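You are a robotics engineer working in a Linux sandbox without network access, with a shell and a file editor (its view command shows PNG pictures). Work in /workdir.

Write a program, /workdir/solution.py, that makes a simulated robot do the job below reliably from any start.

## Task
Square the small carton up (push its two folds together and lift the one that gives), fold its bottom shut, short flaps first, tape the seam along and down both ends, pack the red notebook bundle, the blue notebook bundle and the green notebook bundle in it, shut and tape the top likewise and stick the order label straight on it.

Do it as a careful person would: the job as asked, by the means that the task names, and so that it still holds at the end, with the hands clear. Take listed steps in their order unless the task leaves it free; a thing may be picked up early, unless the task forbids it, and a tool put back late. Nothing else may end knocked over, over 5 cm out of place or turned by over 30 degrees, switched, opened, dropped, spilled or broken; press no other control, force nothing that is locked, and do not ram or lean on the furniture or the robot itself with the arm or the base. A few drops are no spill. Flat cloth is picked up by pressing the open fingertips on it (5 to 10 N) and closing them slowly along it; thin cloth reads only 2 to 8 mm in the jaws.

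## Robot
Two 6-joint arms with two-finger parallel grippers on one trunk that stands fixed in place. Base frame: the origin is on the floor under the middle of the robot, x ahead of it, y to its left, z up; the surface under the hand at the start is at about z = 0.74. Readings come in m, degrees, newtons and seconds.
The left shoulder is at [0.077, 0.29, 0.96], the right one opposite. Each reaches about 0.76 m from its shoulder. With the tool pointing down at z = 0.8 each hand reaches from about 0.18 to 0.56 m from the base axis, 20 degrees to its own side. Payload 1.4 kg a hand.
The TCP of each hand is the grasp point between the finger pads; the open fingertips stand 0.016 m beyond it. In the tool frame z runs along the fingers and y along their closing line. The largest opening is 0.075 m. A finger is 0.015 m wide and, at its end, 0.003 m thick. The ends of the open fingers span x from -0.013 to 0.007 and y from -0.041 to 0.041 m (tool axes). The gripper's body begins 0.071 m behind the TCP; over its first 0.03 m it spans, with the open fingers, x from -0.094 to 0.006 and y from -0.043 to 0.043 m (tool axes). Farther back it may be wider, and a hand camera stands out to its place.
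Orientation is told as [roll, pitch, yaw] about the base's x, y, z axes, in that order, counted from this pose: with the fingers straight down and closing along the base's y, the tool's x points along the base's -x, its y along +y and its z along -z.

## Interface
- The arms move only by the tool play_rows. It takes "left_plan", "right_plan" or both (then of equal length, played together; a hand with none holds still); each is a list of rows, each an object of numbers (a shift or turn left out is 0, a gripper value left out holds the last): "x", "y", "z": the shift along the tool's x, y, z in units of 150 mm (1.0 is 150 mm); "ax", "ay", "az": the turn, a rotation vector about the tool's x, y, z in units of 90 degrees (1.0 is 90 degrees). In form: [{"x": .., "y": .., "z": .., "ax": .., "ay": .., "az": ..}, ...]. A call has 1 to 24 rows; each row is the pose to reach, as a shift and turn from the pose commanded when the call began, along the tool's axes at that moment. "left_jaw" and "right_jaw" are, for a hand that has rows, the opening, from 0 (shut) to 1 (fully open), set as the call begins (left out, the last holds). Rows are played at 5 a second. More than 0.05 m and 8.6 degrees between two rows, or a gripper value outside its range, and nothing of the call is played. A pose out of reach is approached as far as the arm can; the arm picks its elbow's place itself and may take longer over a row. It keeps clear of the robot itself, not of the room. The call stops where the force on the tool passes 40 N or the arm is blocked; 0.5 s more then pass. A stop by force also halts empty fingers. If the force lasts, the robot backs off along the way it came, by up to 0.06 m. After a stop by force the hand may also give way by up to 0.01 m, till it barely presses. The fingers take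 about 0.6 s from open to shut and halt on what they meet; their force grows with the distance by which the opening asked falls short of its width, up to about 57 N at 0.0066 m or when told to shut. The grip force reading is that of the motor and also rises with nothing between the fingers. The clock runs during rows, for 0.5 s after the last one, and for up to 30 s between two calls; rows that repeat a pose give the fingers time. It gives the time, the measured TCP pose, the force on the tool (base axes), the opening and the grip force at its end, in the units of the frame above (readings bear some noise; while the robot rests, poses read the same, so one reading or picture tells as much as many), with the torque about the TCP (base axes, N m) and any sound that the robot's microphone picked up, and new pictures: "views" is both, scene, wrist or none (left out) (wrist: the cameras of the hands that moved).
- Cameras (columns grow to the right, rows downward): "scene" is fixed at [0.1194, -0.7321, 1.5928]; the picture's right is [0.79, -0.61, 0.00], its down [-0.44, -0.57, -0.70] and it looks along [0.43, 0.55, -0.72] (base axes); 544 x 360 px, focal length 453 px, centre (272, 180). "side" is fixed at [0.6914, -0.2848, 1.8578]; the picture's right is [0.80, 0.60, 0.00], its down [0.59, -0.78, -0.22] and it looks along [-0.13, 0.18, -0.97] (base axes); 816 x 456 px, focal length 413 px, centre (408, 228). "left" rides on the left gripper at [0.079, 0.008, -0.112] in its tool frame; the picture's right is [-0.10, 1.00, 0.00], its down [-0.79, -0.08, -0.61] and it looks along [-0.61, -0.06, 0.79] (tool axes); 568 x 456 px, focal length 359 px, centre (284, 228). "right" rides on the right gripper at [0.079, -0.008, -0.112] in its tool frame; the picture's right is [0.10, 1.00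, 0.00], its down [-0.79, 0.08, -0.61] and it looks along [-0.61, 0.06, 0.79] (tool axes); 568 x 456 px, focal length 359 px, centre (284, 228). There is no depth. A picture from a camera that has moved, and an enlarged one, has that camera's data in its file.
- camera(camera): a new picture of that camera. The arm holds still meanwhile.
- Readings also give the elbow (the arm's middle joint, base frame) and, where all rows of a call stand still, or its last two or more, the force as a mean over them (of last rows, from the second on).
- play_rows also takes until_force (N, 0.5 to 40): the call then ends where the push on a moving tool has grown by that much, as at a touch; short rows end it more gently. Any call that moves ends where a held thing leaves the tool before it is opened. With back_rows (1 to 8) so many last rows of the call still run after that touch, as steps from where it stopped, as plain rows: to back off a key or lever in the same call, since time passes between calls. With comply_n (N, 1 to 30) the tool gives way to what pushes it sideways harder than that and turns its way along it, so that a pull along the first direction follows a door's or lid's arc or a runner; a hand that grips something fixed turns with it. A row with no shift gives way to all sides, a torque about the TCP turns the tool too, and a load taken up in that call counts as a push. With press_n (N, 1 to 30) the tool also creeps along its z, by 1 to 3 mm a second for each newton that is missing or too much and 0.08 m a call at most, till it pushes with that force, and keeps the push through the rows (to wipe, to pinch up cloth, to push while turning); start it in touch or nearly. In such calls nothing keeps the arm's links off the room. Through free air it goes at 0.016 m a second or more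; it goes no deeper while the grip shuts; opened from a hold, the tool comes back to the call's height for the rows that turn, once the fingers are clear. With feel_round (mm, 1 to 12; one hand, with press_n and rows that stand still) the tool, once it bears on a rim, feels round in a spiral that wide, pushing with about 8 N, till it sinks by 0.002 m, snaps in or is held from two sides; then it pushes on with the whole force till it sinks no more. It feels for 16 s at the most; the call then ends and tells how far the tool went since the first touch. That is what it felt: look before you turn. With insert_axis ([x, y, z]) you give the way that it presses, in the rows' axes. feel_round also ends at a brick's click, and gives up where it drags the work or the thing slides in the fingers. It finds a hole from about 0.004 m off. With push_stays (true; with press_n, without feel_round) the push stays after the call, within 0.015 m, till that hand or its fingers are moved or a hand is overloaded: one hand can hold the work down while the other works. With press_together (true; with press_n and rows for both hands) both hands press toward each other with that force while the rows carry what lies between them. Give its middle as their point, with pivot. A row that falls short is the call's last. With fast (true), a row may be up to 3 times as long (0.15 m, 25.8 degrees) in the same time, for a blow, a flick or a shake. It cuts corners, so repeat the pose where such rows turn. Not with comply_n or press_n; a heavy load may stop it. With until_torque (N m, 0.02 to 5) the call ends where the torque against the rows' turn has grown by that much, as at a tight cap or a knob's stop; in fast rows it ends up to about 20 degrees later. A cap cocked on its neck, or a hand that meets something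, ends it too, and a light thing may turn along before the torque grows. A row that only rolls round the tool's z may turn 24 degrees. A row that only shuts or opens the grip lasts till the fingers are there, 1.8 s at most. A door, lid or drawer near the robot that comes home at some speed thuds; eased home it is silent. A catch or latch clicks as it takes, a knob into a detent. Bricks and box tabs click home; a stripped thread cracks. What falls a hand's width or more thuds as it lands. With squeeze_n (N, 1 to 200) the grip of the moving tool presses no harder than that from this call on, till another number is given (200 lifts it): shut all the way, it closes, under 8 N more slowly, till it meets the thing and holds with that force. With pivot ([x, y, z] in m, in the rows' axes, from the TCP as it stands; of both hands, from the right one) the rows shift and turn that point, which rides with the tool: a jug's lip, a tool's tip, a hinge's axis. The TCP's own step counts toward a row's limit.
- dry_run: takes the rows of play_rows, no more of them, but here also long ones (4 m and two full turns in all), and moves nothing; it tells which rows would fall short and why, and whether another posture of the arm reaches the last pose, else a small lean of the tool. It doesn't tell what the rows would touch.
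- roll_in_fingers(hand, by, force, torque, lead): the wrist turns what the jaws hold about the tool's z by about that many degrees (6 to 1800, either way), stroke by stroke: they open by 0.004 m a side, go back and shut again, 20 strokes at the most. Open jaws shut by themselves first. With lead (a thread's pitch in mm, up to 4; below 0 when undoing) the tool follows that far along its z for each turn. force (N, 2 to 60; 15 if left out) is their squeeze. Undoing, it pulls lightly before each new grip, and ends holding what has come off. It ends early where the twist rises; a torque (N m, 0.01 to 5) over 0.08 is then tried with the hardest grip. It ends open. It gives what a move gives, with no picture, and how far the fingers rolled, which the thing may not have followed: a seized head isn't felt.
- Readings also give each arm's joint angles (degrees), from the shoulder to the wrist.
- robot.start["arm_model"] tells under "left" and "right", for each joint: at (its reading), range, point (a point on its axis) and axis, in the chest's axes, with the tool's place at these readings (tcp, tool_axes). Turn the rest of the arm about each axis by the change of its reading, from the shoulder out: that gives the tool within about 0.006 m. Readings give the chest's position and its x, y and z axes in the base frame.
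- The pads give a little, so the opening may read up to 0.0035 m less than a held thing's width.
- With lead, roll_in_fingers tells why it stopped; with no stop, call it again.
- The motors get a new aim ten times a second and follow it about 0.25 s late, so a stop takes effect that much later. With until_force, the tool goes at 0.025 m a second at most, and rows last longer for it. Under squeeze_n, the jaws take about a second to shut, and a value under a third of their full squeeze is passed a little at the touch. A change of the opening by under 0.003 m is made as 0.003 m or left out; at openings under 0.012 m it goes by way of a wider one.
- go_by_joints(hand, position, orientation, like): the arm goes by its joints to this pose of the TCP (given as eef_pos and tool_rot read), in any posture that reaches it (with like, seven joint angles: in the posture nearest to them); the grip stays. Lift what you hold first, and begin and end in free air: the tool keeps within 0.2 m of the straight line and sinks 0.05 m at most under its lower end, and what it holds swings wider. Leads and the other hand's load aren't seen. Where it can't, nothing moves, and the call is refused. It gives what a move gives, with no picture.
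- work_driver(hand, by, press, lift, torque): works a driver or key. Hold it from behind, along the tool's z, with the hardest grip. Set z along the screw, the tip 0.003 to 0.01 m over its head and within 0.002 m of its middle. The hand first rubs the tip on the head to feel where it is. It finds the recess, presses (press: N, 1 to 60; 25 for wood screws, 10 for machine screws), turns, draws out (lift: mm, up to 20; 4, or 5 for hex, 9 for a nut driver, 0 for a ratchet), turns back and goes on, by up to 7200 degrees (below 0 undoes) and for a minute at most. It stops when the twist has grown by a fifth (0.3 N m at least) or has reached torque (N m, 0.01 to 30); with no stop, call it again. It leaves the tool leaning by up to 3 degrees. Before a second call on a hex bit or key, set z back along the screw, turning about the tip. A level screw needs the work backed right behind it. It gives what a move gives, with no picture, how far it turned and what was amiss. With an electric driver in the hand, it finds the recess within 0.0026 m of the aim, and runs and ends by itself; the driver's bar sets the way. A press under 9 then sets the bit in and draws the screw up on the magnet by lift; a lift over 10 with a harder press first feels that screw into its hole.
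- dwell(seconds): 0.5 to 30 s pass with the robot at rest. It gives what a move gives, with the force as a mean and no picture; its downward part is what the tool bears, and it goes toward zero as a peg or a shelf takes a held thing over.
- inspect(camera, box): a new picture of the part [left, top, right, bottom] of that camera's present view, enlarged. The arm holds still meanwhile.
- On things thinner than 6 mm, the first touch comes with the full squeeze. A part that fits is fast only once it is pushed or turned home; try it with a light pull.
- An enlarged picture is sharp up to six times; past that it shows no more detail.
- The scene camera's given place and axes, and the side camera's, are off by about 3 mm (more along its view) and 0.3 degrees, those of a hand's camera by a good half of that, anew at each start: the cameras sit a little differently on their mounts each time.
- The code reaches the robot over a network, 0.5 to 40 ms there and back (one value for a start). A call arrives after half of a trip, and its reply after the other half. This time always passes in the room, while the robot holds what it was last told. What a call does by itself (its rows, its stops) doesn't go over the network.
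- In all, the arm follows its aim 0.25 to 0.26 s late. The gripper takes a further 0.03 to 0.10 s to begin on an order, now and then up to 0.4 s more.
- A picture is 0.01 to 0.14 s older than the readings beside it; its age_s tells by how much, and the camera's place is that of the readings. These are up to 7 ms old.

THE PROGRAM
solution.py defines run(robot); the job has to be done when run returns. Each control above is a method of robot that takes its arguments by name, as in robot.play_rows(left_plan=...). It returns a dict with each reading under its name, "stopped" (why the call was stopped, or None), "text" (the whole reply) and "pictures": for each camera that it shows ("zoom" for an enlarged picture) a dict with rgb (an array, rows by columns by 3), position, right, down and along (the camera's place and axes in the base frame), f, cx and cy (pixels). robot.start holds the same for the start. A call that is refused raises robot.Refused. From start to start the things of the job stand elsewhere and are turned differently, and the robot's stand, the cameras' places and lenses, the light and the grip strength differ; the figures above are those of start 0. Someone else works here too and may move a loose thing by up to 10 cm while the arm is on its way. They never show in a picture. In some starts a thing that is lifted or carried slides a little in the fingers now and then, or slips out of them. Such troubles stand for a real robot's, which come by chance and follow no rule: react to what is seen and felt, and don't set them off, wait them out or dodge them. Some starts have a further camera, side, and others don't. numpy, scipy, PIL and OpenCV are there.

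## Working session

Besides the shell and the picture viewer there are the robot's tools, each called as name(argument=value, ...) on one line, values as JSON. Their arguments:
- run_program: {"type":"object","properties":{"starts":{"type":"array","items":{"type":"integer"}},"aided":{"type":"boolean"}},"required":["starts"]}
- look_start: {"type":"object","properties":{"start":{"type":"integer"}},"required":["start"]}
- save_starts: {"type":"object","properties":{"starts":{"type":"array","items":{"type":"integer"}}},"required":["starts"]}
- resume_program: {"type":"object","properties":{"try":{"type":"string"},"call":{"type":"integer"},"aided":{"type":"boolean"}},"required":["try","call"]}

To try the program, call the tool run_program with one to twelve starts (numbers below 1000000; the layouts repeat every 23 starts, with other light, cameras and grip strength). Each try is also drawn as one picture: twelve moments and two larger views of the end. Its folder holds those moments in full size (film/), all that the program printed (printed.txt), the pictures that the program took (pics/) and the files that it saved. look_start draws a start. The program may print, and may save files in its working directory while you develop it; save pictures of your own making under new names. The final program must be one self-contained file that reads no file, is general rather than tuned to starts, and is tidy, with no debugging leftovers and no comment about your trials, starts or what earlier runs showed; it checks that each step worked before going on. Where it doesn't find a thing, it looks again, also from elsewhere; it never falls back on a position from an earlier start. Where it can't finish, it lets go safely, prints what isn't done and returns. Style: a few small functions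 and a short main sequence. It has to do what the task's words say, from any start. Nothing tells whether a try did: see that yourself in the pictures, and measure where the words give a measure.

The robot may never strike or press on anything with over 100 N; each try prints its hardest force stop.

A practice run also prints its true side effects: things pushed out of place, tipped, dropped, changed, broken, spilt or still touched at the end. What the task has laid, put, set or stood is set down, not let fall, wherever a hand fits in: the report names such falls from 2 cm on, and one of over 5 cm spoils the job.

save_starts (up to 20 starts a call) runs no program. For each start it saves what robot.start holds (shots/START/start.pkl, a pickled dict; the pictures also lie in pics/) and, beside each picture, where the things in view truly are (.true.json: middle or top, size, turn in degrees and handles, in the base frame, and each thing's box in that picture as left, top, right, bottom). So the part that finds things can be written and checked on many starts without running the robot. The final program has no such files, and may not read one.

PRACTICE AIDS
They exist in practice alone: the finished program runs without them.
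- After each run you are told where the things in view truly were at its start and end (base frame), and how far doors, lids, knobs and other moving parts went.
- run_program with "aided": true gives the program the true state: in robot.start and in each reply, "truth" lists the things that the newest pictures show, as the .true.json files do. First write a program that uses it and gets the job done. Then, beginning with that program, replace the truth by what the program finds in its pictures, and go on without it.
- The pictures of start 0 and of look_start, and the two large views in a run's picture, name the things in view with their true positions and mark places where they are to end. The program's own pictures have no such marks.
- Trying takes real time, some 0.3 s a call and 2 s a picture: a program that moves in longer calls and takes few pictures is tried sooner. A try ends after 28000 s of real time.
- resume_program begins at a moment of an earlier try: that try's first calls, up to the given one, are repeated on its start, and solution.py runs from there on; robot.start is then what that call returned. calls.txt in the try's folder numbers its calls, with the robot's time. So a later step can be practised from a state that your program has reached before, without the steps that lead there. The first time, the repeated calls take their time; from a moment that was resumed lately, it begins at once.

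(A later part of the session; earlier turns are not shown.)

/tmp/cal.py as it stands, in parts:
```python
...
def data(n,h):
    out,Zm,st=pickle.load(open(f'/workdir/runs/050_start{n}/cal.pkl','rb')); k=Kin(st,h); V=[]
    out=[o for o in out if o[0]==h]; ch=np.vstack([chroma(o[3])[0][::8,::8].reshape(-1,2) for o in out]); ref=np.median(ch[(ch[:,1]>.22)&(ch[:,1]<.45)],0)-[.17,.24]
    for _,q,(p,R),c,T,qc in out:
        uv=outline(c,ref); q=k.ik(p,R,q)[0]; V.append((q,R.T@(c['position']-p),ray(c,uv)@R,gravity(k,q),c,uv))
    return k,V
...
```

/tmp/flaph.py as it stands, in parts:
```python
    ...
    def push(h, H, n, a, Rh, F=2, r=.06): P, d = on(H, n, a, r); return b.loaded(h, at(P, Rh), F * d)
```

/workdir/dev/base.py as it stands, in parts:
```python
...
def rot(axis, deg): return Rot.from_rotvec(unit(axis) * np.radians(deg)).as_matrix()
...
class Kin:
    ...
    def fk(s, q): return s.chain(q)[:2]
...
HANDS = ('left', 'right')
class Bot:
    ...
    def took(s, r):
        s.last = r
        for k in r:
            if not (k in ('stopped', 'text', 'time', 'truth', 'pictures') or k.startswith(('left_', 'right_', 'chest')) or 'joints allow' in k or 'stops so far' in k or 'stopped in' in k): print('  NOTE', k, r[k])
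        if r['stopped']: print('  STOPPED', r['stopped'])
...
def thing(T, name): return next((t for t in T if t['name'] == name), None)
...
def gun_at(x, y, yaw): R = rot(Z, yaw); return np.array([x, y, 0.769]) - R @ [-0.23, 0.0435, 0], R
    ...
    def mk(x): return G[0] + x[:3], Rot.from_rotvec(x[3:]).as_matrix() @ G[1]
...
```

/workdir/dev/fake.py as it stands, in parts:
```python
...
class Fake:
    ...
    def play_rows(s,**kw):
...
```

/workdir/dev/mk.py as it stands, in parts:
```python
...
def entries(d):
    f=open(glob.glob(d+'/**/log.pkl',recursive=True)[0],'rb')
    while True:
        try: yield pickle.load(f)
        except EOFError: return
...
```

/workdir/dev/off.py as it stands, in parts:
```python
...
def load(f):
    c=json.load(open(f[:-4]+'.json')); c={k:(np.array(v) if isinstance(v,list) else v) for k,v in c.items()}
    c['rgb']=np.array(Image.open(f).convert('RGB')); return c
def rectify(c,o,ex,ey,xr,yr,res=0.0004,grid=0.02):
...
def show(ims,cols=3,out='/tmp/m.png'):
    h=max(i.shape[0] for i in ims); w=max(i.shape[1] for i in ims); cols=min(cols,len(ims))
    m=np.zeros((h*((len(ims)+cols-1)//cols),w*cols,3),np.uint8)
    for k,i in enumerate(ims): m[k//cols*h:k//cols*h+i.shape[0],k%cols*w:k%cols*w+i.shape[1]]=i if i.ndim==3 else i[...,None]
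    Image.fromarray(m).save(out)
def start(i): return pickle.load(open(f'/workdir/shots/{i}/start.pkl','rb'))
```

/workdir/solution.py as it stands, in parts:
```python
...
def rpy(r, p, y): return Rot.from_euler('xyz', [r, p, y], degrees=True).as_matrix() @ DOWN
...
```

```bash
cd /workdir && cat > /tmp/cal2.py <<'E'
from cal import *
import cal
PL=[(-.145,.11,.1355,.740,.7435),(-.335,.08,.1315,.7435,.747),(-.115,.08,.1315,.746,.7495),(-.305,.11,.1355,.749,.7525)]
def resid(pos,rays,grow=0):
    r=[]
    for y,hy,hx,z0,z1 in PL:
        for z in (z0,z1):
            P=pos+rays*((z-pos[2])/rays[:,2:]); r.append((np.abs(P[:,:2]-[.435,y])-[hx,hy]-grow).max(1))
    return np.min(r,0)/((.745-pos[2])/rays[:,2])*359*np.abs(rays[:,2])**.5
if __name__=='__main__':
  ims=[]
  for h in HANDS:
    D=[data(n,h) for n in (2,25,48)]
    def cams(x,mode):
        for i,(k,V) in enumerate(D):
            m=x[26+6*i:32+6*i]; dq=np.sign(np.diff([k.q0]+[v[0] for v in V],axis=0))
            for (q,cp,rays,g,c,uv),s in zip(V,dq):
                p,R=k.fk(q+x[:6]+(mode>0)*x[6:12]*g+(mode>1)*x[12:18]*np.tanh(g/.05)*[0,0,0,1,1,1]+(mode>2)*x[18:24]*s); yield p+R@(cp+m[:3]*1e-3),rays[::2]@(R@Rot.from_rotvec(m[3:],degrees=True).as_matrix()).T
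    def res(x,mode): return np.concatenate([resid(*c,x[24:26]*1e-3) for c in cams(x,mode)]+[x[:26]*2,x[26:]*np.tile([6,6,6,60,60,60],3)])
    x=np.zeros(44)
    for mode in (0,1,2,3):
        for fs in (8,1) if mode==0 else (1,): x=least_squares(res,x,args=(mode,),loss='soft_l1',f_scale=fs,max_nfev=15).x
        r=np.abs(res(x,mode)); print(h,mode,'%.2f %.2f'%(np.median(r),np.percentile(r,80)),*x[:6*mode+6].reshape(-1,6),x[24:26])
    print(x[26:].reshape(3,6))
    im=np.zeros((640,860,3),np.uint8)
    for pos,rays in cams(x,3):
        P=pos+rays*((.747-pos[2])/rays[:,2:]); uv=((P[:,1::-1]-[-.225,.435])*-2000+[430,320]).astype(int); ok=(uv>0).all(1)&(uv<[860,640]).all(1); im[uv[ok,1],uv[ok,0]]=np.random.randint(80,255,3)
    ims.append(im)
  show(ims,2)
E
cd /tmp; export OMP_NUM_THREADS=1; time python3 /tmp/cal2.py
```

```text
left 0 1.13 2.29 [-1.07  0.48 -0.16 -0.08 -2.3   0.89] [-0.72 -2.72]
left 1 0.89 1.84 [-0.95 -0.92 -0.65 -0.62 -2.06  1.03] [-0.    0.1   0.23  0.11 -0.06  5.15] [-0.55 -2.28]
left 2 0.89 1.83 [-0.94 -0.9  -0.64 -0.62 -2.06  1.05] [-0.    0.1   0.23  0.12 -0.13  2.43] [-0.   -0.   -0.    0.02  0.03  0.21] [-0.58 -2.3 ]
left 3 0.74 1.67 [-0.88 -0.23 -1.14 -0.57 -2.06  1.17] [ 0.    0.09  0.21  0.1  -0.04  2.47] [-0.   -0.   -0.    0.12  0.02  0.08] [-0.18 -0.05 -0.03 -0.   -0.03 -0.06] [-1.27 -3.14]
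[[ 1.87 -0.29 -2.12  0.13 -0.   -0.12]
 [-0.37  0.78 -2.89  0.01 -0.09  0.01]
 [-1.86  0.12  0.02  0.   -0.03  0.  ]]
right 0 0.85 1.98 [ 0.87 -0.89  0.68 -0.91  2.37  2.48] [ 0.8  -2.12]
right 1 0.87 1.85 [ 0.88 -1.52  2.18 -0.92  2.39  2.51] [ 0.    0.06 -0.29  0.54  0.34 -0.01] [ 0.77 -2.18]
right 2 0.79 1.75 [ 0.82 -1.08  1.83 -1.06  2.36  2.49] [-0.    0.08 -0.26  0.44 -0.54  0.41] [ 0.    0.   -0.    0.09  0.27  0.01] [ 0.22 -2.38]
right 3 0.73 1.58 [ 0.73 -1.5   2.04 -0.77  2.31  2.41] [ 0.    0.11 -0.34  0.74  0.09  0.01] [ 0.    0.   -0.    0.01  0.19  0.  ] [-0.12 -0.01  0.07  0.02 -0.    0.08] [ 0.03 -2.61]
[[-0.24 -1.11  1.72  0.11  0.09 -0.01]
 [ 5.18 -0.28 -2.26  0.06 -0.03  0.07]
 [ 4.18 -0.79 -3.15  0.02 -0.2   0.  ]]
real	0m57.182s
user	0m56.945s
sys	0m0.200s
```

View /tmp/m.png

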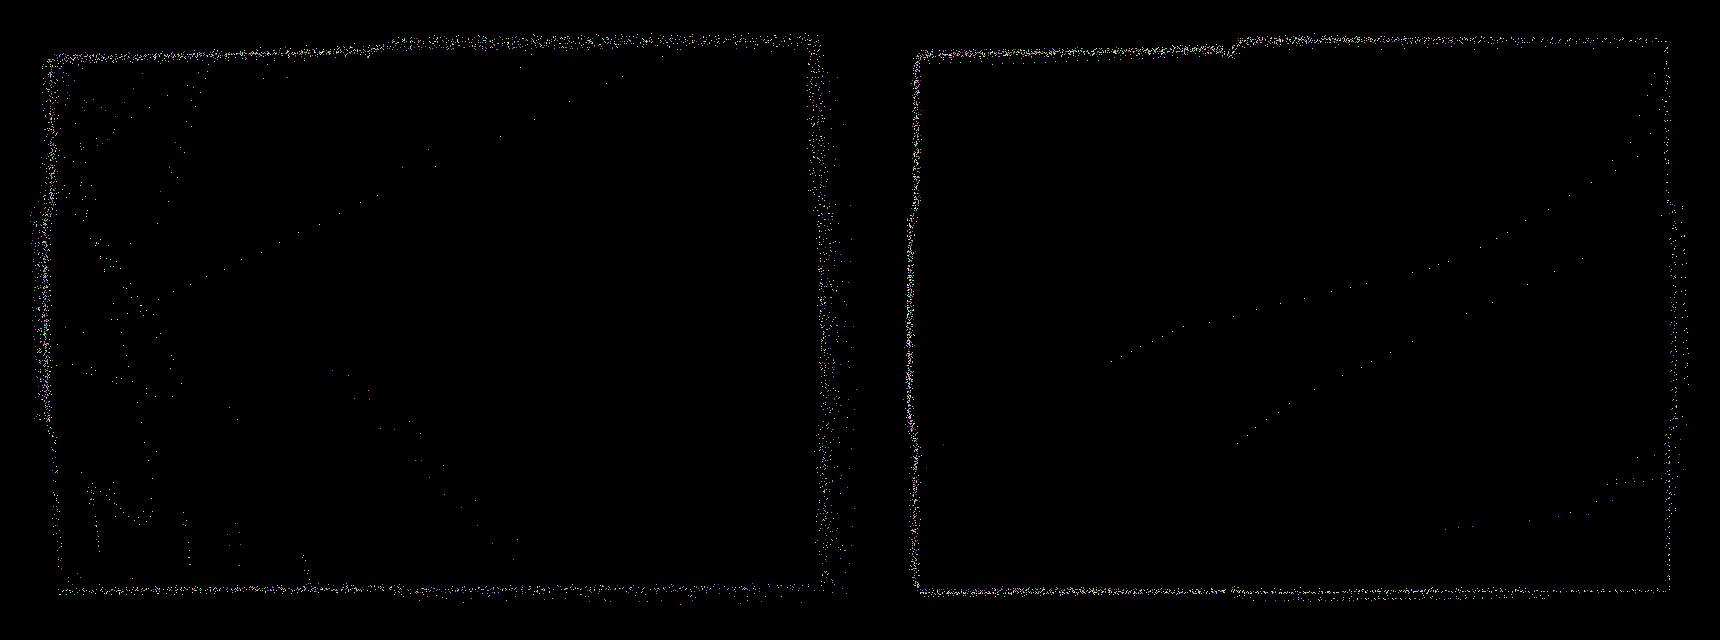

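```bash
cd /workdir; cp /tmp/cal.py /tmp/cal2.py dev/; python3 - <<'E'
import sys; sys.path.insert(0,'dev')
from off import *; import mk,re
seen={}
for d in sorted(glob.glob('runs/*')):
    if not glob.glob(d+'/log.pkl'): continue
    for r,c in mk.entries(d):
        for k in r:
            if not (k in ('stopped', 'text', 'time', 'truth', 'pictures') or k.startswith(('left_', 'right_', 'chest'))):
                key=re.sub(r'[-\d.]+|left|right','#',k)
                if key not in seen: seen[key]=1; print(d,repr(k),repr(r[k])[:400])
print(r['text'][:700])
E
```

```text
runs/021_start2 "right joints allow a turn about the tool's z of" [30.0, -210.0]
runs/042_start2 'heard' 'rip'
runs/046_start2 'right hand out of reach, approached as far as the arm can' 'row 7 (row 7: the arm would meet the other arm; short by 0.005 m and 1.0 degrees)'
runs/046_start2 'the right forearm leant on something, up to 8 N' ''
runs/048_start2 'stops so far' '1, the hardest at 42 N'
runs/048_start2 'stopped in row 21 (right hand)' 'the force on the tool passed its limit at 42 N (the readings are from after the stop); the commanded pose is now the measured one'
time: 119.1
left_eef_pos: [0.3969, 0.3995, 1.1242]
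left_tool_rot: [-4.2, -45.0, 1.8]
left_force: [1.4, -2.5, 3.5]
left_wrist_torque: [0.26, -0.02, -0.02]
left_width: 0.0748
left_grasp_force: 0.1
left_joint angles: [-23.5, -5.5, 0.0, 84.6, 59.2, 70.8, -16.1]
left_elbow: [0.055, 0.2978, 1.223]
right_eef_pos: [0.1262, -0.659, 1.1028]
right_tool_rot: [-1.3, -37.4, -78.7]
right_force: [0.5, 1.0, -1.1]
right_wrist_torque: [0.07, 0.04, 0.07]
right_width: 0.075
right_grasp_force: 0.1
right_joint angles: [-79.0, 0.2, 0.0, 81.1, 61.3, 91.1, -0.3]
right_elbow: [0.0639, -0.3211, 1.2241]
right joints allow a turn about the tool's z of: [120.0, -120.0]
the left forearm leant on something, up to 4 N
chest 
```

```bash
cd /workdir && cat >> dev/off.py <<'E'
def truths(n):
    T={}
    for m in (n%23,n%23+23,n%23+46):
        for f in glob.glob(f'/workdir/shots/{m}/pics/*.true.json'):
            for t in json.load(open(f))['things']: T[(t['name'],str(np.round(t.get('centre',[0]),2)))]=t
    return list(T.values())
E
cat > /tmp/s.py <<'E'
import sys; sys.path.insert(0,'dev')
from off import *
ims=[]
for n in (0,1,5,6,9,12,13,18):
    c=start(n)['pictures']['left']
    for t in sorted(truths(n),key=lambda t:t['name']):
        if t['name'] in ('notebook bundle','order label'):
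            Q=rot(Z,t['yaw']); z=t['foot_top_z'][1]; ims.append(rectify(c,(*t['centre'][:2],z),Q[:,1],Q[:,0],(-.1,.1),(-.07,.07),res=.0011,grid=0))
show(ims,8)
for n in range(23):
    T=truths(n); f=lambda t: '(%.2f %.2f %d)'%(*t['centre'][:2],t['yaw']) if t else None
    print(n,'C',f(thing(T,'small carton')),'F',f(thing(T,'label feeder')),'G',f(thing(T,'red tape gun')),'B',*[f(t) for t in T if t['name']=='notebook bundle'])
E
python3 /tmp/s.py
```

```text
0 C (0.44 -0.17 -74) F (0.64 0.06 -113) G None B (0.43 0.02 -90) (0.37 0.23 138) (0.54 0.28 -16)
1 C (0.46 -0.15 -105) F (0.58 0.11 -71) G None B (0.40 0.02 -100) (0.39 0.13 112) (0.47 0.26 50)
2 C (0.43 -0.14 -90) F (0.62 0.10 -90) G None B (0.31 0.01 97) (0.41 0.13 -90) (0.49 0.28 27)
3 C (0.46 -0.18 -93) F (0.60 0.17 -55) G None B (0.38 0.05 -70) (0.31 0.21 155) (0.45 0.23 -161)
4 C (0.46 -0.15 -94) F (0.67 0.10 -90) G None B (0.40 0.15 -160) (0.47 0.31 -108) (0.59 0.20 -87)
5 C (0.47 -0.16 -86) F (0.58 0.06 -72) G None B (0.35 0.03 10) (0.39 0.18 -175) (0.50 0.19 -68)
6 C (0.43 -0.14 -90) F None G None B (0.33 0.02 106) (0.46 0.10 -155) (0.41 0.26 -111)
7 C (0.49 -0.08 -89) F None G None B (0.47 0.10 -87) (0.40 0.26 -104) (0.49 0.39 44)
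8 C (0.43 -0.10 -98) F None G None B (0.52 0.08 98) (0.45 0.37 124) (0.48 0.21 -33)
9 C (0.47 -0.25 -96) F (0.64 -0.04 -78) G None B (0.41 -0.06 62) (0.41 0.03 -90) (0.53 0.14 141)
10 C (0.41 -0.08 -93) F None G None B (0.44 0.12 -144) (0.37 0.28 148) (0.51 0.34 164)
11 C (0.38 -0.06 -76) F (0.56 0.20 -115) G None B (0.40 0.17 180) (0.35 0.38 -167) (0.51 0.36 -87)
12 C None F (0.66 0.09 -83) G None B (0.38 0.01 -102) (0.51 0.08 -162) (0.45 0.29 -147)
13 C None F (0.61 0.01 -63) G None B (0.40 -0.04 101) (0.38 0.17 29) (0.56 0.17 116)
14 C (0.51 -0.13 -69) F None G None B (0.48 0.06 -80) (0.51 0.15 -96) (0.50 0.30 67)
15 C (0.43 -0.20 -90) F None G None B (0.40 -0.03 77) (0.41 0.08 -90) (0.38 0.18 104)
16 C None F (0.61 0.07 -84) G None B (0.43 0.04 -137) (0.33 0.27 31) (0.54 0.20 -73)
17 C (0.52 -0.18 -90) F None G None B (0.51 -0.00 71) (0.38 0.10 -72) (0.60 0.19 -73)
18 C (0.37 -0.08 -97) F (0.65 0.20 -98) G None B (0.53 0.34 -83) (0.41 0.16 -46) (0.36 0.33 -76)
19 C (0.50 -0.05 -90) F (0.60 0.16 -84) G None B (0.35 0.09 -71) (0.34 0.17 -87) (0.40 0.32 -28)
20 C (0.48 -0.10 -90) F (0.67 0.15 -90) G None B (0.40 0.15 47) (0.39 0.31 -21) (0.50 0.34 178)
21 C (0.49 -0.04 -108) F None G None B (0.34 0.14 -71) (0.34 0.31 167) (0.49 0.34 -21)
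22 C (0.45 -0.28 -102) F None G None B (0.37 -0.09 112) (0.42 0.00 -94) (0.41 0.11 49)
```

View /tmp/m.png

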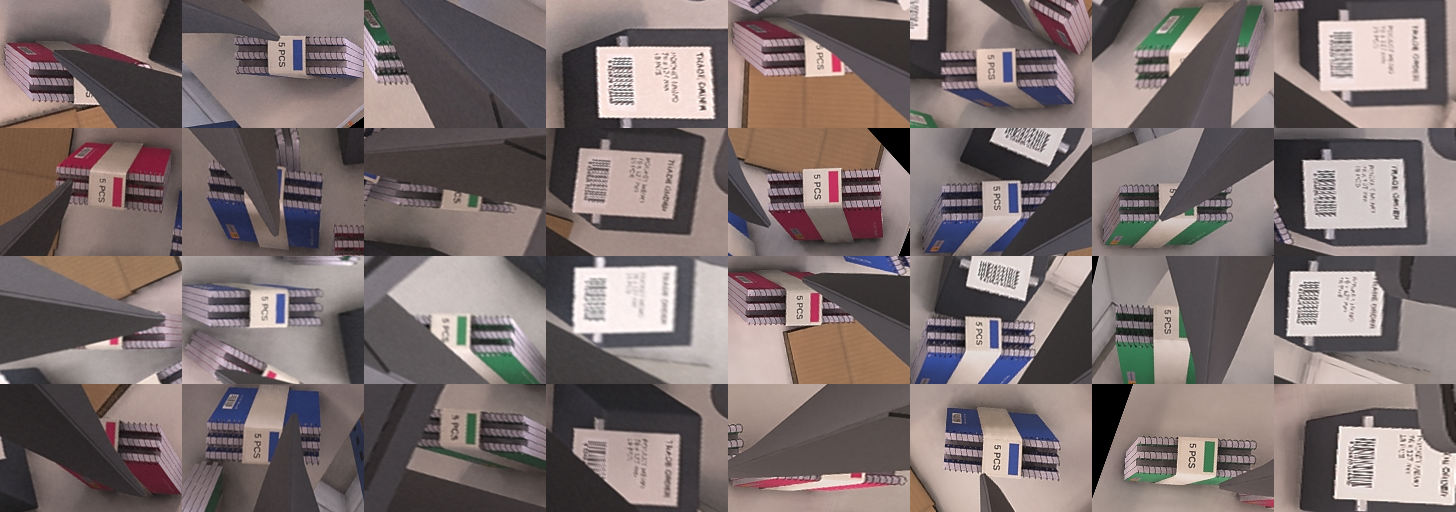

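```bash
mkdir -p /workdir/src && cd /workdir
cat > src/1_core.py <<'E'
"""Makes up a small carton, packs three notebook bundles in it, tapes it shut and labels it.

Lengths are in metres, angles in degrees and forces in newtons.
"""
from collections import namedtuple
from itertools import product

import cv2
import numpy as np
from scipy import ndimage
from scipy.optimize import least_squares
from scipy.spatial.transform import Rotation

X, Y, Z = np.eye(3)
ZERO = np.zeros(3)
SIDE = {"left": 1, "right": -1}
TABLE = 0.74
POINTING_DOWN = np.diag([-1.0, 1.0, -1.0])
FINGERTIP = 0.014 * Z
WIDE = 0.075


class Failed(Exception):
    """A step did not work."""


# ---------------------------------------------------------------- geometry

def sin(angle):
    return np.sin(np.radians(angle))


def cos(angle):
    return np.cos(np.radians(angle))


def norm(v):
    return np.linalg.norm(v, axis=-1)


def unit(v):
    return np.asarray(v, float) / norm(v)


def heading(v):
    return np.degrees(np.arctan2(v[1], v[0]))


def wrap(angle, period=360):
    return (angle + period / 2) % period - period / 2


def rot(axis, angle):
    return cv2.Rodrigues(np.radians(angle) * axis)[0]


def rotvec(R):
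    return Rotation.from_matrix(R).as_rotvec(degrees=True)


def axes(z, x):
    """Axes with the given z, and x as near to the given one as can be."""
    y = unit(np.cross(z, x))
    return np.column_stack([np.cross(y, unit(z)), y, unit(z)])


class Pose(namedtuple("Pose", "p R push", defaults=(np.eye(3), ZERO))):
    """A place and its axes; as a hand's aim, also the force that the hand is to exert there."""

    def __matmul__(self, other):
        return Pose(self.at(other.p), self.R @ other.R, self.R @ other.push)

    def at(self, points):
        return self.p + np.asarray(points) @ self.R.T

    def local(self, points):
        return (np.asarray(points) - self.p) @ self.R

    def inverse(self):
        return Pose(self.local(ZERO), self.R.T)

    def shifted(self, by):
        return self._replace(p=self.p + np.asarray(by))

    def pushing(self, force):
        return self._replace(push=np.asarray(force, float))

    def toward(self, other, t):
        return Pose(self.p + t * (other.p - self.p), self.R @ rot(rotvec(self.R.T @ other.R), t),
                    self.push + t * (other.push - self.push))

    def steps_to(self, other, length, angle):
        return max(norm(other.p - self.p) / length, norm(rotvec(self.R.T @ other.R)) / angle)

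    @property
    def yaw(self):
        return heading(self.R[:, 0])


def on_table(x, y, yaw, height=0.0):
    return Pose(np.array([x, y, TABLE + height]), rot(Z, yaw))


def block(*spans):
    """The corners of a block that spans these x, y and z."""
    return np.array(list(product(*spans)), float)


def outside(points, corners):
    """How far points lie outside a block (below zero inside it)."""
    over = np.maximum(corners.min(0) - points, points - corners.max(0))
    return norm(np.maximum(over, 0)) + np.minimum(over.max(-1), 0)


# ---------------------------------------------------------------- arms

class Arm:
    """One arm: its kinematics, the errors of its joints and what it has last been told.

    Aims are those of its working point: the fingertip, or a point of the thing that it holds.
    """
    STIFFNESS = np.radians([50, 70, 70, 12, 9, 9])
    FRICTION_LAG = np.array([0.35, 0.55, 0.52, 0.65, 0.47, 0.37])
    JOINTS = [0, 1, 3, 4, 5, 6]

    def __init__(self, name, start):
        model, chest = start["arm_model"][name], np.array(start["chest position"])
        self.name = name
        self.rest, self.limits, points, hinges = (np.array(model[key], float)[self.JOINTS]
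                                                  for key in ("at", "range", "point", "axis"))
        self.points, self.hinges = points + chest, hinges / norm(hinges)[:, None]
        self.rest_tool = Pose(model["tcp"] + chest, axes(model["tool_axes"][2], model["tool_axes"][0]))
        self.error, self.camera_shift, self.lag = np.zeros(6), ZERO, np.zeros(6)
        self.point, self.weight, self.weight_at = FINGERTIP, 0.0, ZERO
        self.read(start)
        self.rebase()

    def chain(self, q):
        """The tool's pose, and each joint's point and axis, at these joint angles."""
        link, points, hinges = Pose(ZERO), [], []
        for point, hinge, angle in zip(self.points, self.hinges, q - self.rest):
            points.append(link.at(point))
            hinges.append(link.R @ hinge)
            turn = link.R @ rot(hinge, angle)
            link = Pose(points[-1] - turn @ point, turn)
        return link @ self.rest_tool, np.array(points), np.array(hinges)

    def tool(self, q):
        return self.chain(q)[0]

    def working(self, q):
        return self.tool(q) @ Pose(self.point)

    def solve(self, aim, q, point=None, margin=3.0):
        """Joint angles near q that reach the aim; at a joint's limit its place counts before its axes."""
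        low, high = self.limits.T + self.error + [[margin], [-margin]]
        for weight in [0.2] * 3 + [0.02] * 40:
            tool, points, hinges = self.chain(q)
            place = tool.at(self.point if point is None else point)
            miss = np.r_[aim.p - place, weight * np.radians(rotvec(aim.R @ tool.R.T))]
            jacobian = np.vstack([np.cross(hinges, place - points).T, weight * hinges.T])
            for _ in range(3):
                step = np.degrees(np.linalg.solve(jacobian.T @ jacobian + 1e-6 * np.eye(6), jacobian.T @ miss))
                jacobian[:, ((q <= low) & (step < 0)) | ((q >= high) & (step > 0))] = 0
            if abs(step).max() < 0.02:
                break
            q = np.clip(q + step * min(1, 12 / abs(step).max()), low, high)
        return q

    def posture(self, aim):
        """Joint angles for an aim, wherever the arm is now."""
        base = heading(aim.p - self.points[0]) * self.hinges[0, 2]
        tries = [self.solve(aim, np.array([base, 20, 95, 30, 90, roll])) for roll in (0, -80, 80)]
        return min(tries, key=lambda q: round(self.working(q).steps_to(aim, 0.002, 2)))

    def read(self, reply):
        turn = Rotation.from_euler("xyz", reply[self.name + "_tool_rot"], degrees=True).as_matrix()
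        self.reading = Pose(np.array(reply[self.name + "_eef_pos"]), turn @ POINTING_DOWN)
        self.q = np.array(reply[self.name + "_joint angles"])[self.JOINTS] + self.error
        self.width = reply[self.name + "_width"]
        self.force = np.array(reply[self.name + "_force"])

    def rebase(self):
        """After a stop, the robot counts rows from where the hand is."""
        self.told, self.aim_q, self.aim = self.reading, self.q, self.now
        self.told_q, self.trim = self.q - self.error, np.zeros(6)

    @property
    def now(self):
        return self.working(self.q)

    def carry(self, point=FINGERTIP, weight=0.0, weight_at=ZERO):
        """Says what the hand holds, in the tool's axes; without arguments, nothing."""
        self.point, self.weight, self.weight_at, self.trim = point, weight, weight_at, np.zeros(6)
        self.aim = self.working(self.aim_q)

    def lead(self, q, push):
        """How far ahead of q the soft joints have to be told, to bear their load and to push."""
        tool, points, hinges = self.chain(q)
        loads = ((self.point, push), (self.weight_at, self.weight * Z))
        return sum(np.cross(hinges, tool.at(at) - points) @ force for at, force in loads) / self.STIFFNESS

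    def orders(self, aims):
        """For each aim: itself, its joint angles, the lag by friction and the joint angles to ask for."""
        q, lag = self.aim_q, self.lag
        for aim in aims:
            before, q = q, self.solve(aim, q)
            if self.working(q).steps_to(aim, 0.008, 30) > 1:
                raise Failed(f"the {self.name} hand cannot reach {aim.p.round(2)}")
            lag = np.clip(lag + 4 * (q - before), -self.FRICTION_LAG, self.FRICTION_LAG)
            asked = q - self.error + lag + self.trim + self.lead(q, aim.push)
            yield aim, q, lag, np.clip(asked, self.limits[:, 0] + 1.5, self.limits[:, 1] - 1.5)

    def row(self, asked):
        change = self.told.inverse() @ self.tool(asked)
        values = np.r_[change.p / 0.15, rotvec(change.R) / 90]
        return dict(zip(("x", "y", "z", "ax", "ay", "az"), values.tolist()))


class Hands:
    """Moves the two arms."""

    def __init__(self, robot):
        self.robot = robot
        self.left, self.right = Arm("left", robot.start), Arm("right", robot.start)
        self.heard = ""

    def __getitem__(self, name):
        return getattr(self, name)

    def go(self, left=None, right=None, step=0.03, wait=0, left_jaw=None, right_jaw=None, **options):
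        """Moves through an aim or a list of aims a hand; jaws are openings. False if it was stopped."""
        ways = {arm: [arm.aim] + ([way] if isinstance(way, Pose) else list(way))
                for arm, way in ((self.left, left), (self.right, right)) if way is not None}
        aims = {arm: [] for arm in ways}
        for k in range(1, min(map(len, ways.values()))):
            count = int(max(max(way[k - 1].steps_to(way[k], step, 7), norm(way[k].push - way[k - 1].push) / 2.5)
                            for way in ways.values()) * 0.999) + 1
            for arm, way in ways.items():
                aims[arm] += [way[k - 1].toward(way[k], (i + 1) / count) for i in range(count)]
        jaws = {"left_jaw": left_jaw, "right_jaw": right_jaw}
        options.update({key: float(width / WIDE) for key, width in jaws.items() if width is not None})
        orders = self.subdivide({arm: list(arm.orders(way + way[-1:] * wait)) for arm, way in aims.items()})
        return all(self.play({arm: rows[first:first + 24] for arm, rows in orders.items()}, options)
                   for first in range(0, min(map(len, orders.values())), 24))

    @staticmethod
    def subdivide(orders):
        """Puts in more rows where the step between two is longer than the robot takes."""
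        rows, last = {arm: [] for arm in orders}, {arm: arm.told_q for arm in orders}
        for together in zip(*orders.values()):
            count = int(max(arm.tool(last[arm]).steps_to(arm.tool(order[3]), 0.044, 7.7)
                            for arm, order in zip(orders, together))) + 1
            for arm, order in zip(orders, together):
                rows[arm] += [(*order[:3], q) for q in np.linspace(last[arm], order[3], count + 1)[1:]]
                last[arm] = order[3]
        return rows

    def play(self, orders, options):
        plans = {arm.name + "_plan": [arm.row(order[3]) for order in rows] for arm, rows in orders.items()}
        reply = self.robot.play_rows(**plans, **options)
        self.heard += reply.get("heard") or ""
        for arm, rows in orders.items():
            arm.aim, arm.aim_q, arm.lag, arm.told_q = rows[-1]
            arm.told = arm.tool(arm.told_q)
        cut_short = reply["stopped"] or "out of reach" in reply["text"]
        for arm in (self.left, self.right):
            arm.read(reply)
            if cut_short:
                arm.rebase()
        return not cut_short

    def both(self, pairs, **options):
        return self.go(*zip(*pairs), **options)

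    def swing(self, name, aim, **options):
        """Goes to an aim through free air, each joint turning evenly."""
        arm = self[name]
        goal = arm.posture(aim)
        way = np.linspace(arm.aim_q, goal, int(abs(goal - arm.aim_q).max() / 5) + 2)[1:]
        return self.go(**{name: [arm.working(q) for q in way]}, **{"step": 0.04, **options})

    def grip(self, name, width, **options):
        """Sets the jaws where the hand is, and tells the opening that they come to."""
        self.go(**{name: self[name].aim, name + "_jaw": width}, wait=3, **options)
        return self[name].width

    def settle(self, name):
        """In free air, takes out what the hand is still off its aim."""
        arm = self[name]
        for _ in range(3):
            if arm.now.steps_to(arm.working(arm.aim_q), 0.0015, 1.0) > 1:
                arm.trim = arm.trim + np.clip(0.8 * (arm.aim_q - arm.q), -3, 3)
                self.go(**{name: arm.aim})
E
python3 - <<'E'
import sys; sys.path.insert(0,'dev')
from off import *; import mk
E=list(mk.entries('runs/046_start2'))
for i,(r,c) in enumerate(E):
    if any('out of reach' in k for k in r): print(i,[l for l in r['text'].split('\n') if 'reach' in l or 'command' in l]); 
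for r,c in E[-12:]: print(r['time'],np.array(r['right_eef_pos']),c['right'][0],angle(rpy(*r['right_tool_rot']),c['right'][1]).round(1),any('out of reach' in k for k in r))
E
```

```text
3 ['right hand out of reach, approached as far as the arm can: row 7 (row 7: the arm would meet the other arm; short by 0.005 m and 1.0 degrees)']
4 ['right hand out of reach, approached as far as the arm can: row 1 (row 1: the arm would meet the other arm; short by 0.009 m and 2.0 degrees)']
5 ['right hand out of reach, approached as far as the arm can: row 1 (row 1: the arm would meet the other arm; short by 0.01 m and 0.0 degrees)']
6 ['right hand out of reach, approached as far as the arm can: row 1 (row 1: the arm would meet the other arm; short by 0.008 m and 0.0 degrees)']
7 ['right hand out of reach, approached as far as the arm can: row 1 (row 1: the arm would meet the other arm; short by 0.01 m and 0.0 degrees)']
252.7 [0.3828 0.1146 1.1353] [0.3588 0.1634 1.11  ] 17.3 True
253.6 [0.3828 0.1146 1.1353] [0.3609 0.1771 1.085 ] 17.3 True
254.3 [0.3828 0.1146 1.1353] [0.3617 0.1756 1.062 ] 17.2 True
255.1 [0.3828 0.1146 1.1353] [0.362  0.1766 1.0423] 17.2 True
256.4 [0.3822 0.1097 1.1139] [0.3629 0.1602 1.0414] 15.4 False
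257.1 [0.3794 0.1004 1.1151] [0.3635 0.1505 1.0408] 16.0 False
258.3 [0.3858 0.0909 1.1333] [0.3726 0.148  1.0544] 15.6 False
259.9 [0.3981 0.0593 1.1403] [0.3846 0.1201 1.0747] 13.9 False
261.3 [0.4037 0.0194 1.1445] [0.3931 0.0858 1.0879] 13.1 False
263.2 [0.4063 0.0497 1.1943] [0.39   0.1315 1.1213] 13.5 False
267.0 [ 0.4038 -0.2004  1.2328] [ 0.4019 -0.0969  1.2314] 14.9 False
269.9 [ 0.4035 -0.2005  1.2325] [ 0.4019 -0.0969  1.2314] 15.0 False
```

```bash
cd /workdir && cat > /tmp/s.py <<'E'
import sys; sys.path.insert(0,'dev')
from off import *
np.set_printoptions(precision=2)
# tint scatter of everything above the table, coloured by its own colour
ims=[]
for cam in ('side','left'):
  im=np.zeros((520,620,3),np.uint8)
  for n in range(23):
    c=start(n)['pictures'][cam]; r=rectify(c,(0,0,.79),-Y,-X,(-.3,.7),(-.66,-.3),res=.002,grid=0); r=r[cv2.erode((r.sum(2)>0).astype(np.uint8),np.ones((5,5)))>0]
    v=np.log(r+4.); t=np.c_[v[:,0]-v[:,1],v[:,1]-v[:,2]]; m=(np.abs(t-[.11,.06])<.12).all(1)&(v[:,1]>4.6); t-=np.median(t[m],0)
    uv=(t*[250,-250]+[250,260]).astype(int).clip(0,[619,519]); im[uv[:,1],uv[:,0]]=r
  for g in np.arange(-1,1.5,.25):
    i=int(250+g*250); cv2.line(im,(i,0),(i,8),(255,255,255)); cv2.putText(im,'%g'%g,(i-10,20),0,.35,(255,255,255)); j=int(260-g*250); cv2.putText(im,'-%g'%g,(0,j+3),0,.35,(255,255,255))
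    for k in np.arange(-1,1.1,.25): cv2.circle(im,(i,int(260-k*250)),1,(255,255,255),-1)
  ims.append(im)
show(ims,2)
E
python3 /tmp/s.py; ls runs/043_start2/pics runs/046_start2/pics | tr '\n' ' ' | cut -c1-900
```

```text
runs/043_start2/pics: 179_scene.json 179_scene.png 181_scene.json 181_scene.png 183_scene.json 183_scene.png 184_zoom.json 184_zoom.png 186_scene.json 186_scene.png 187_zoom.json 187_zoom.png 189_scene.json 189_scene.png 190_zoom.json 190_zoom.png 192_side.json 192_side.png 193_zoom.json 193_zoom.png  runs/046_start2/pics: 197_zoom.json 197_zoom.png 200_scene.json 200_scene.png 202_scene.json 202_scene.png 204_scene.json 204_scene.png 206_scene.json 206_scene.png 207_side.json 207_side.png 208_zoom.json 208_zoom.png 210_scene.json 210_scene.png 212_scene.json 212_scene.png 214_scene.json 214_scene.png 215_zoom.json 215_zoom.png 217_scene.json 217_scene.png 219_scene.json 219_scene.png 220_zoom.json 220_zoom.png 222_scene.json 222_scene.png 224_scene.json 224_scene.png 226_scene.json 226_scene.png 228_scene.json 228_scene.png 230_left.json 230_left.png 
```

View /tmp/m.png

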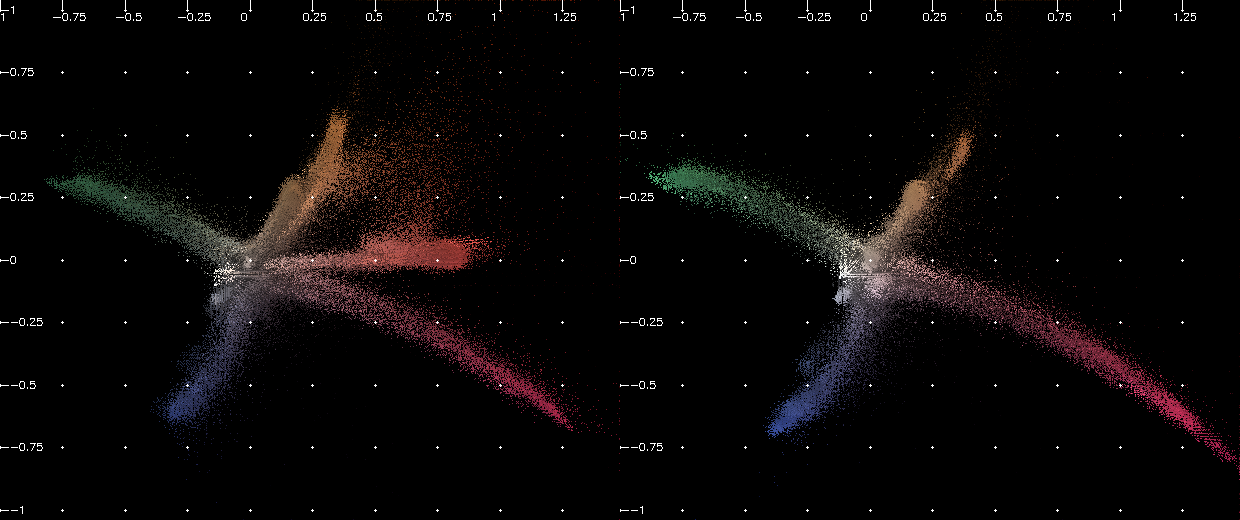

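```bash
cd /workdir && cat > /tmp/s.py <<'E'
import sys; sys.path.insert(0,'dev')
from off import *
ims=[]
for f in ('runs/046_start2/pics/230_left.png','runs/046_start2/pics/220_zoom.png'):
    c=load(f); v=np.log(cv2.GaussianBlur(c['rgb'],(0,0),1).astype(float)+4)
    ims+=[cv2.resize(i,(420,300),interpolation=cv2.INTER_AREA) for i in (c['rgb'],np.clip((v[...,0]-v[...,2])*200,0,255).astype(np.uint8))]
c=load(sorted(glob.glob('runs/048_start2/pics/*right.png'))[0]); G=gun_at(.288,-.68,24)
ims+=[cv2.resize(c['rgb'],(374,300))]
c=start(2)['pictures']['side']; G=gun_at(.38,-.599,10)
ims+=[rectify(c,G[0]+.02*Z,G[1][:,0],-G[1][:,1],(-.33,.06),(-.17,.06),res=.00095)]
show(ims,3)
E
python3 /tmp/s.py
```

```text
(no output)
```

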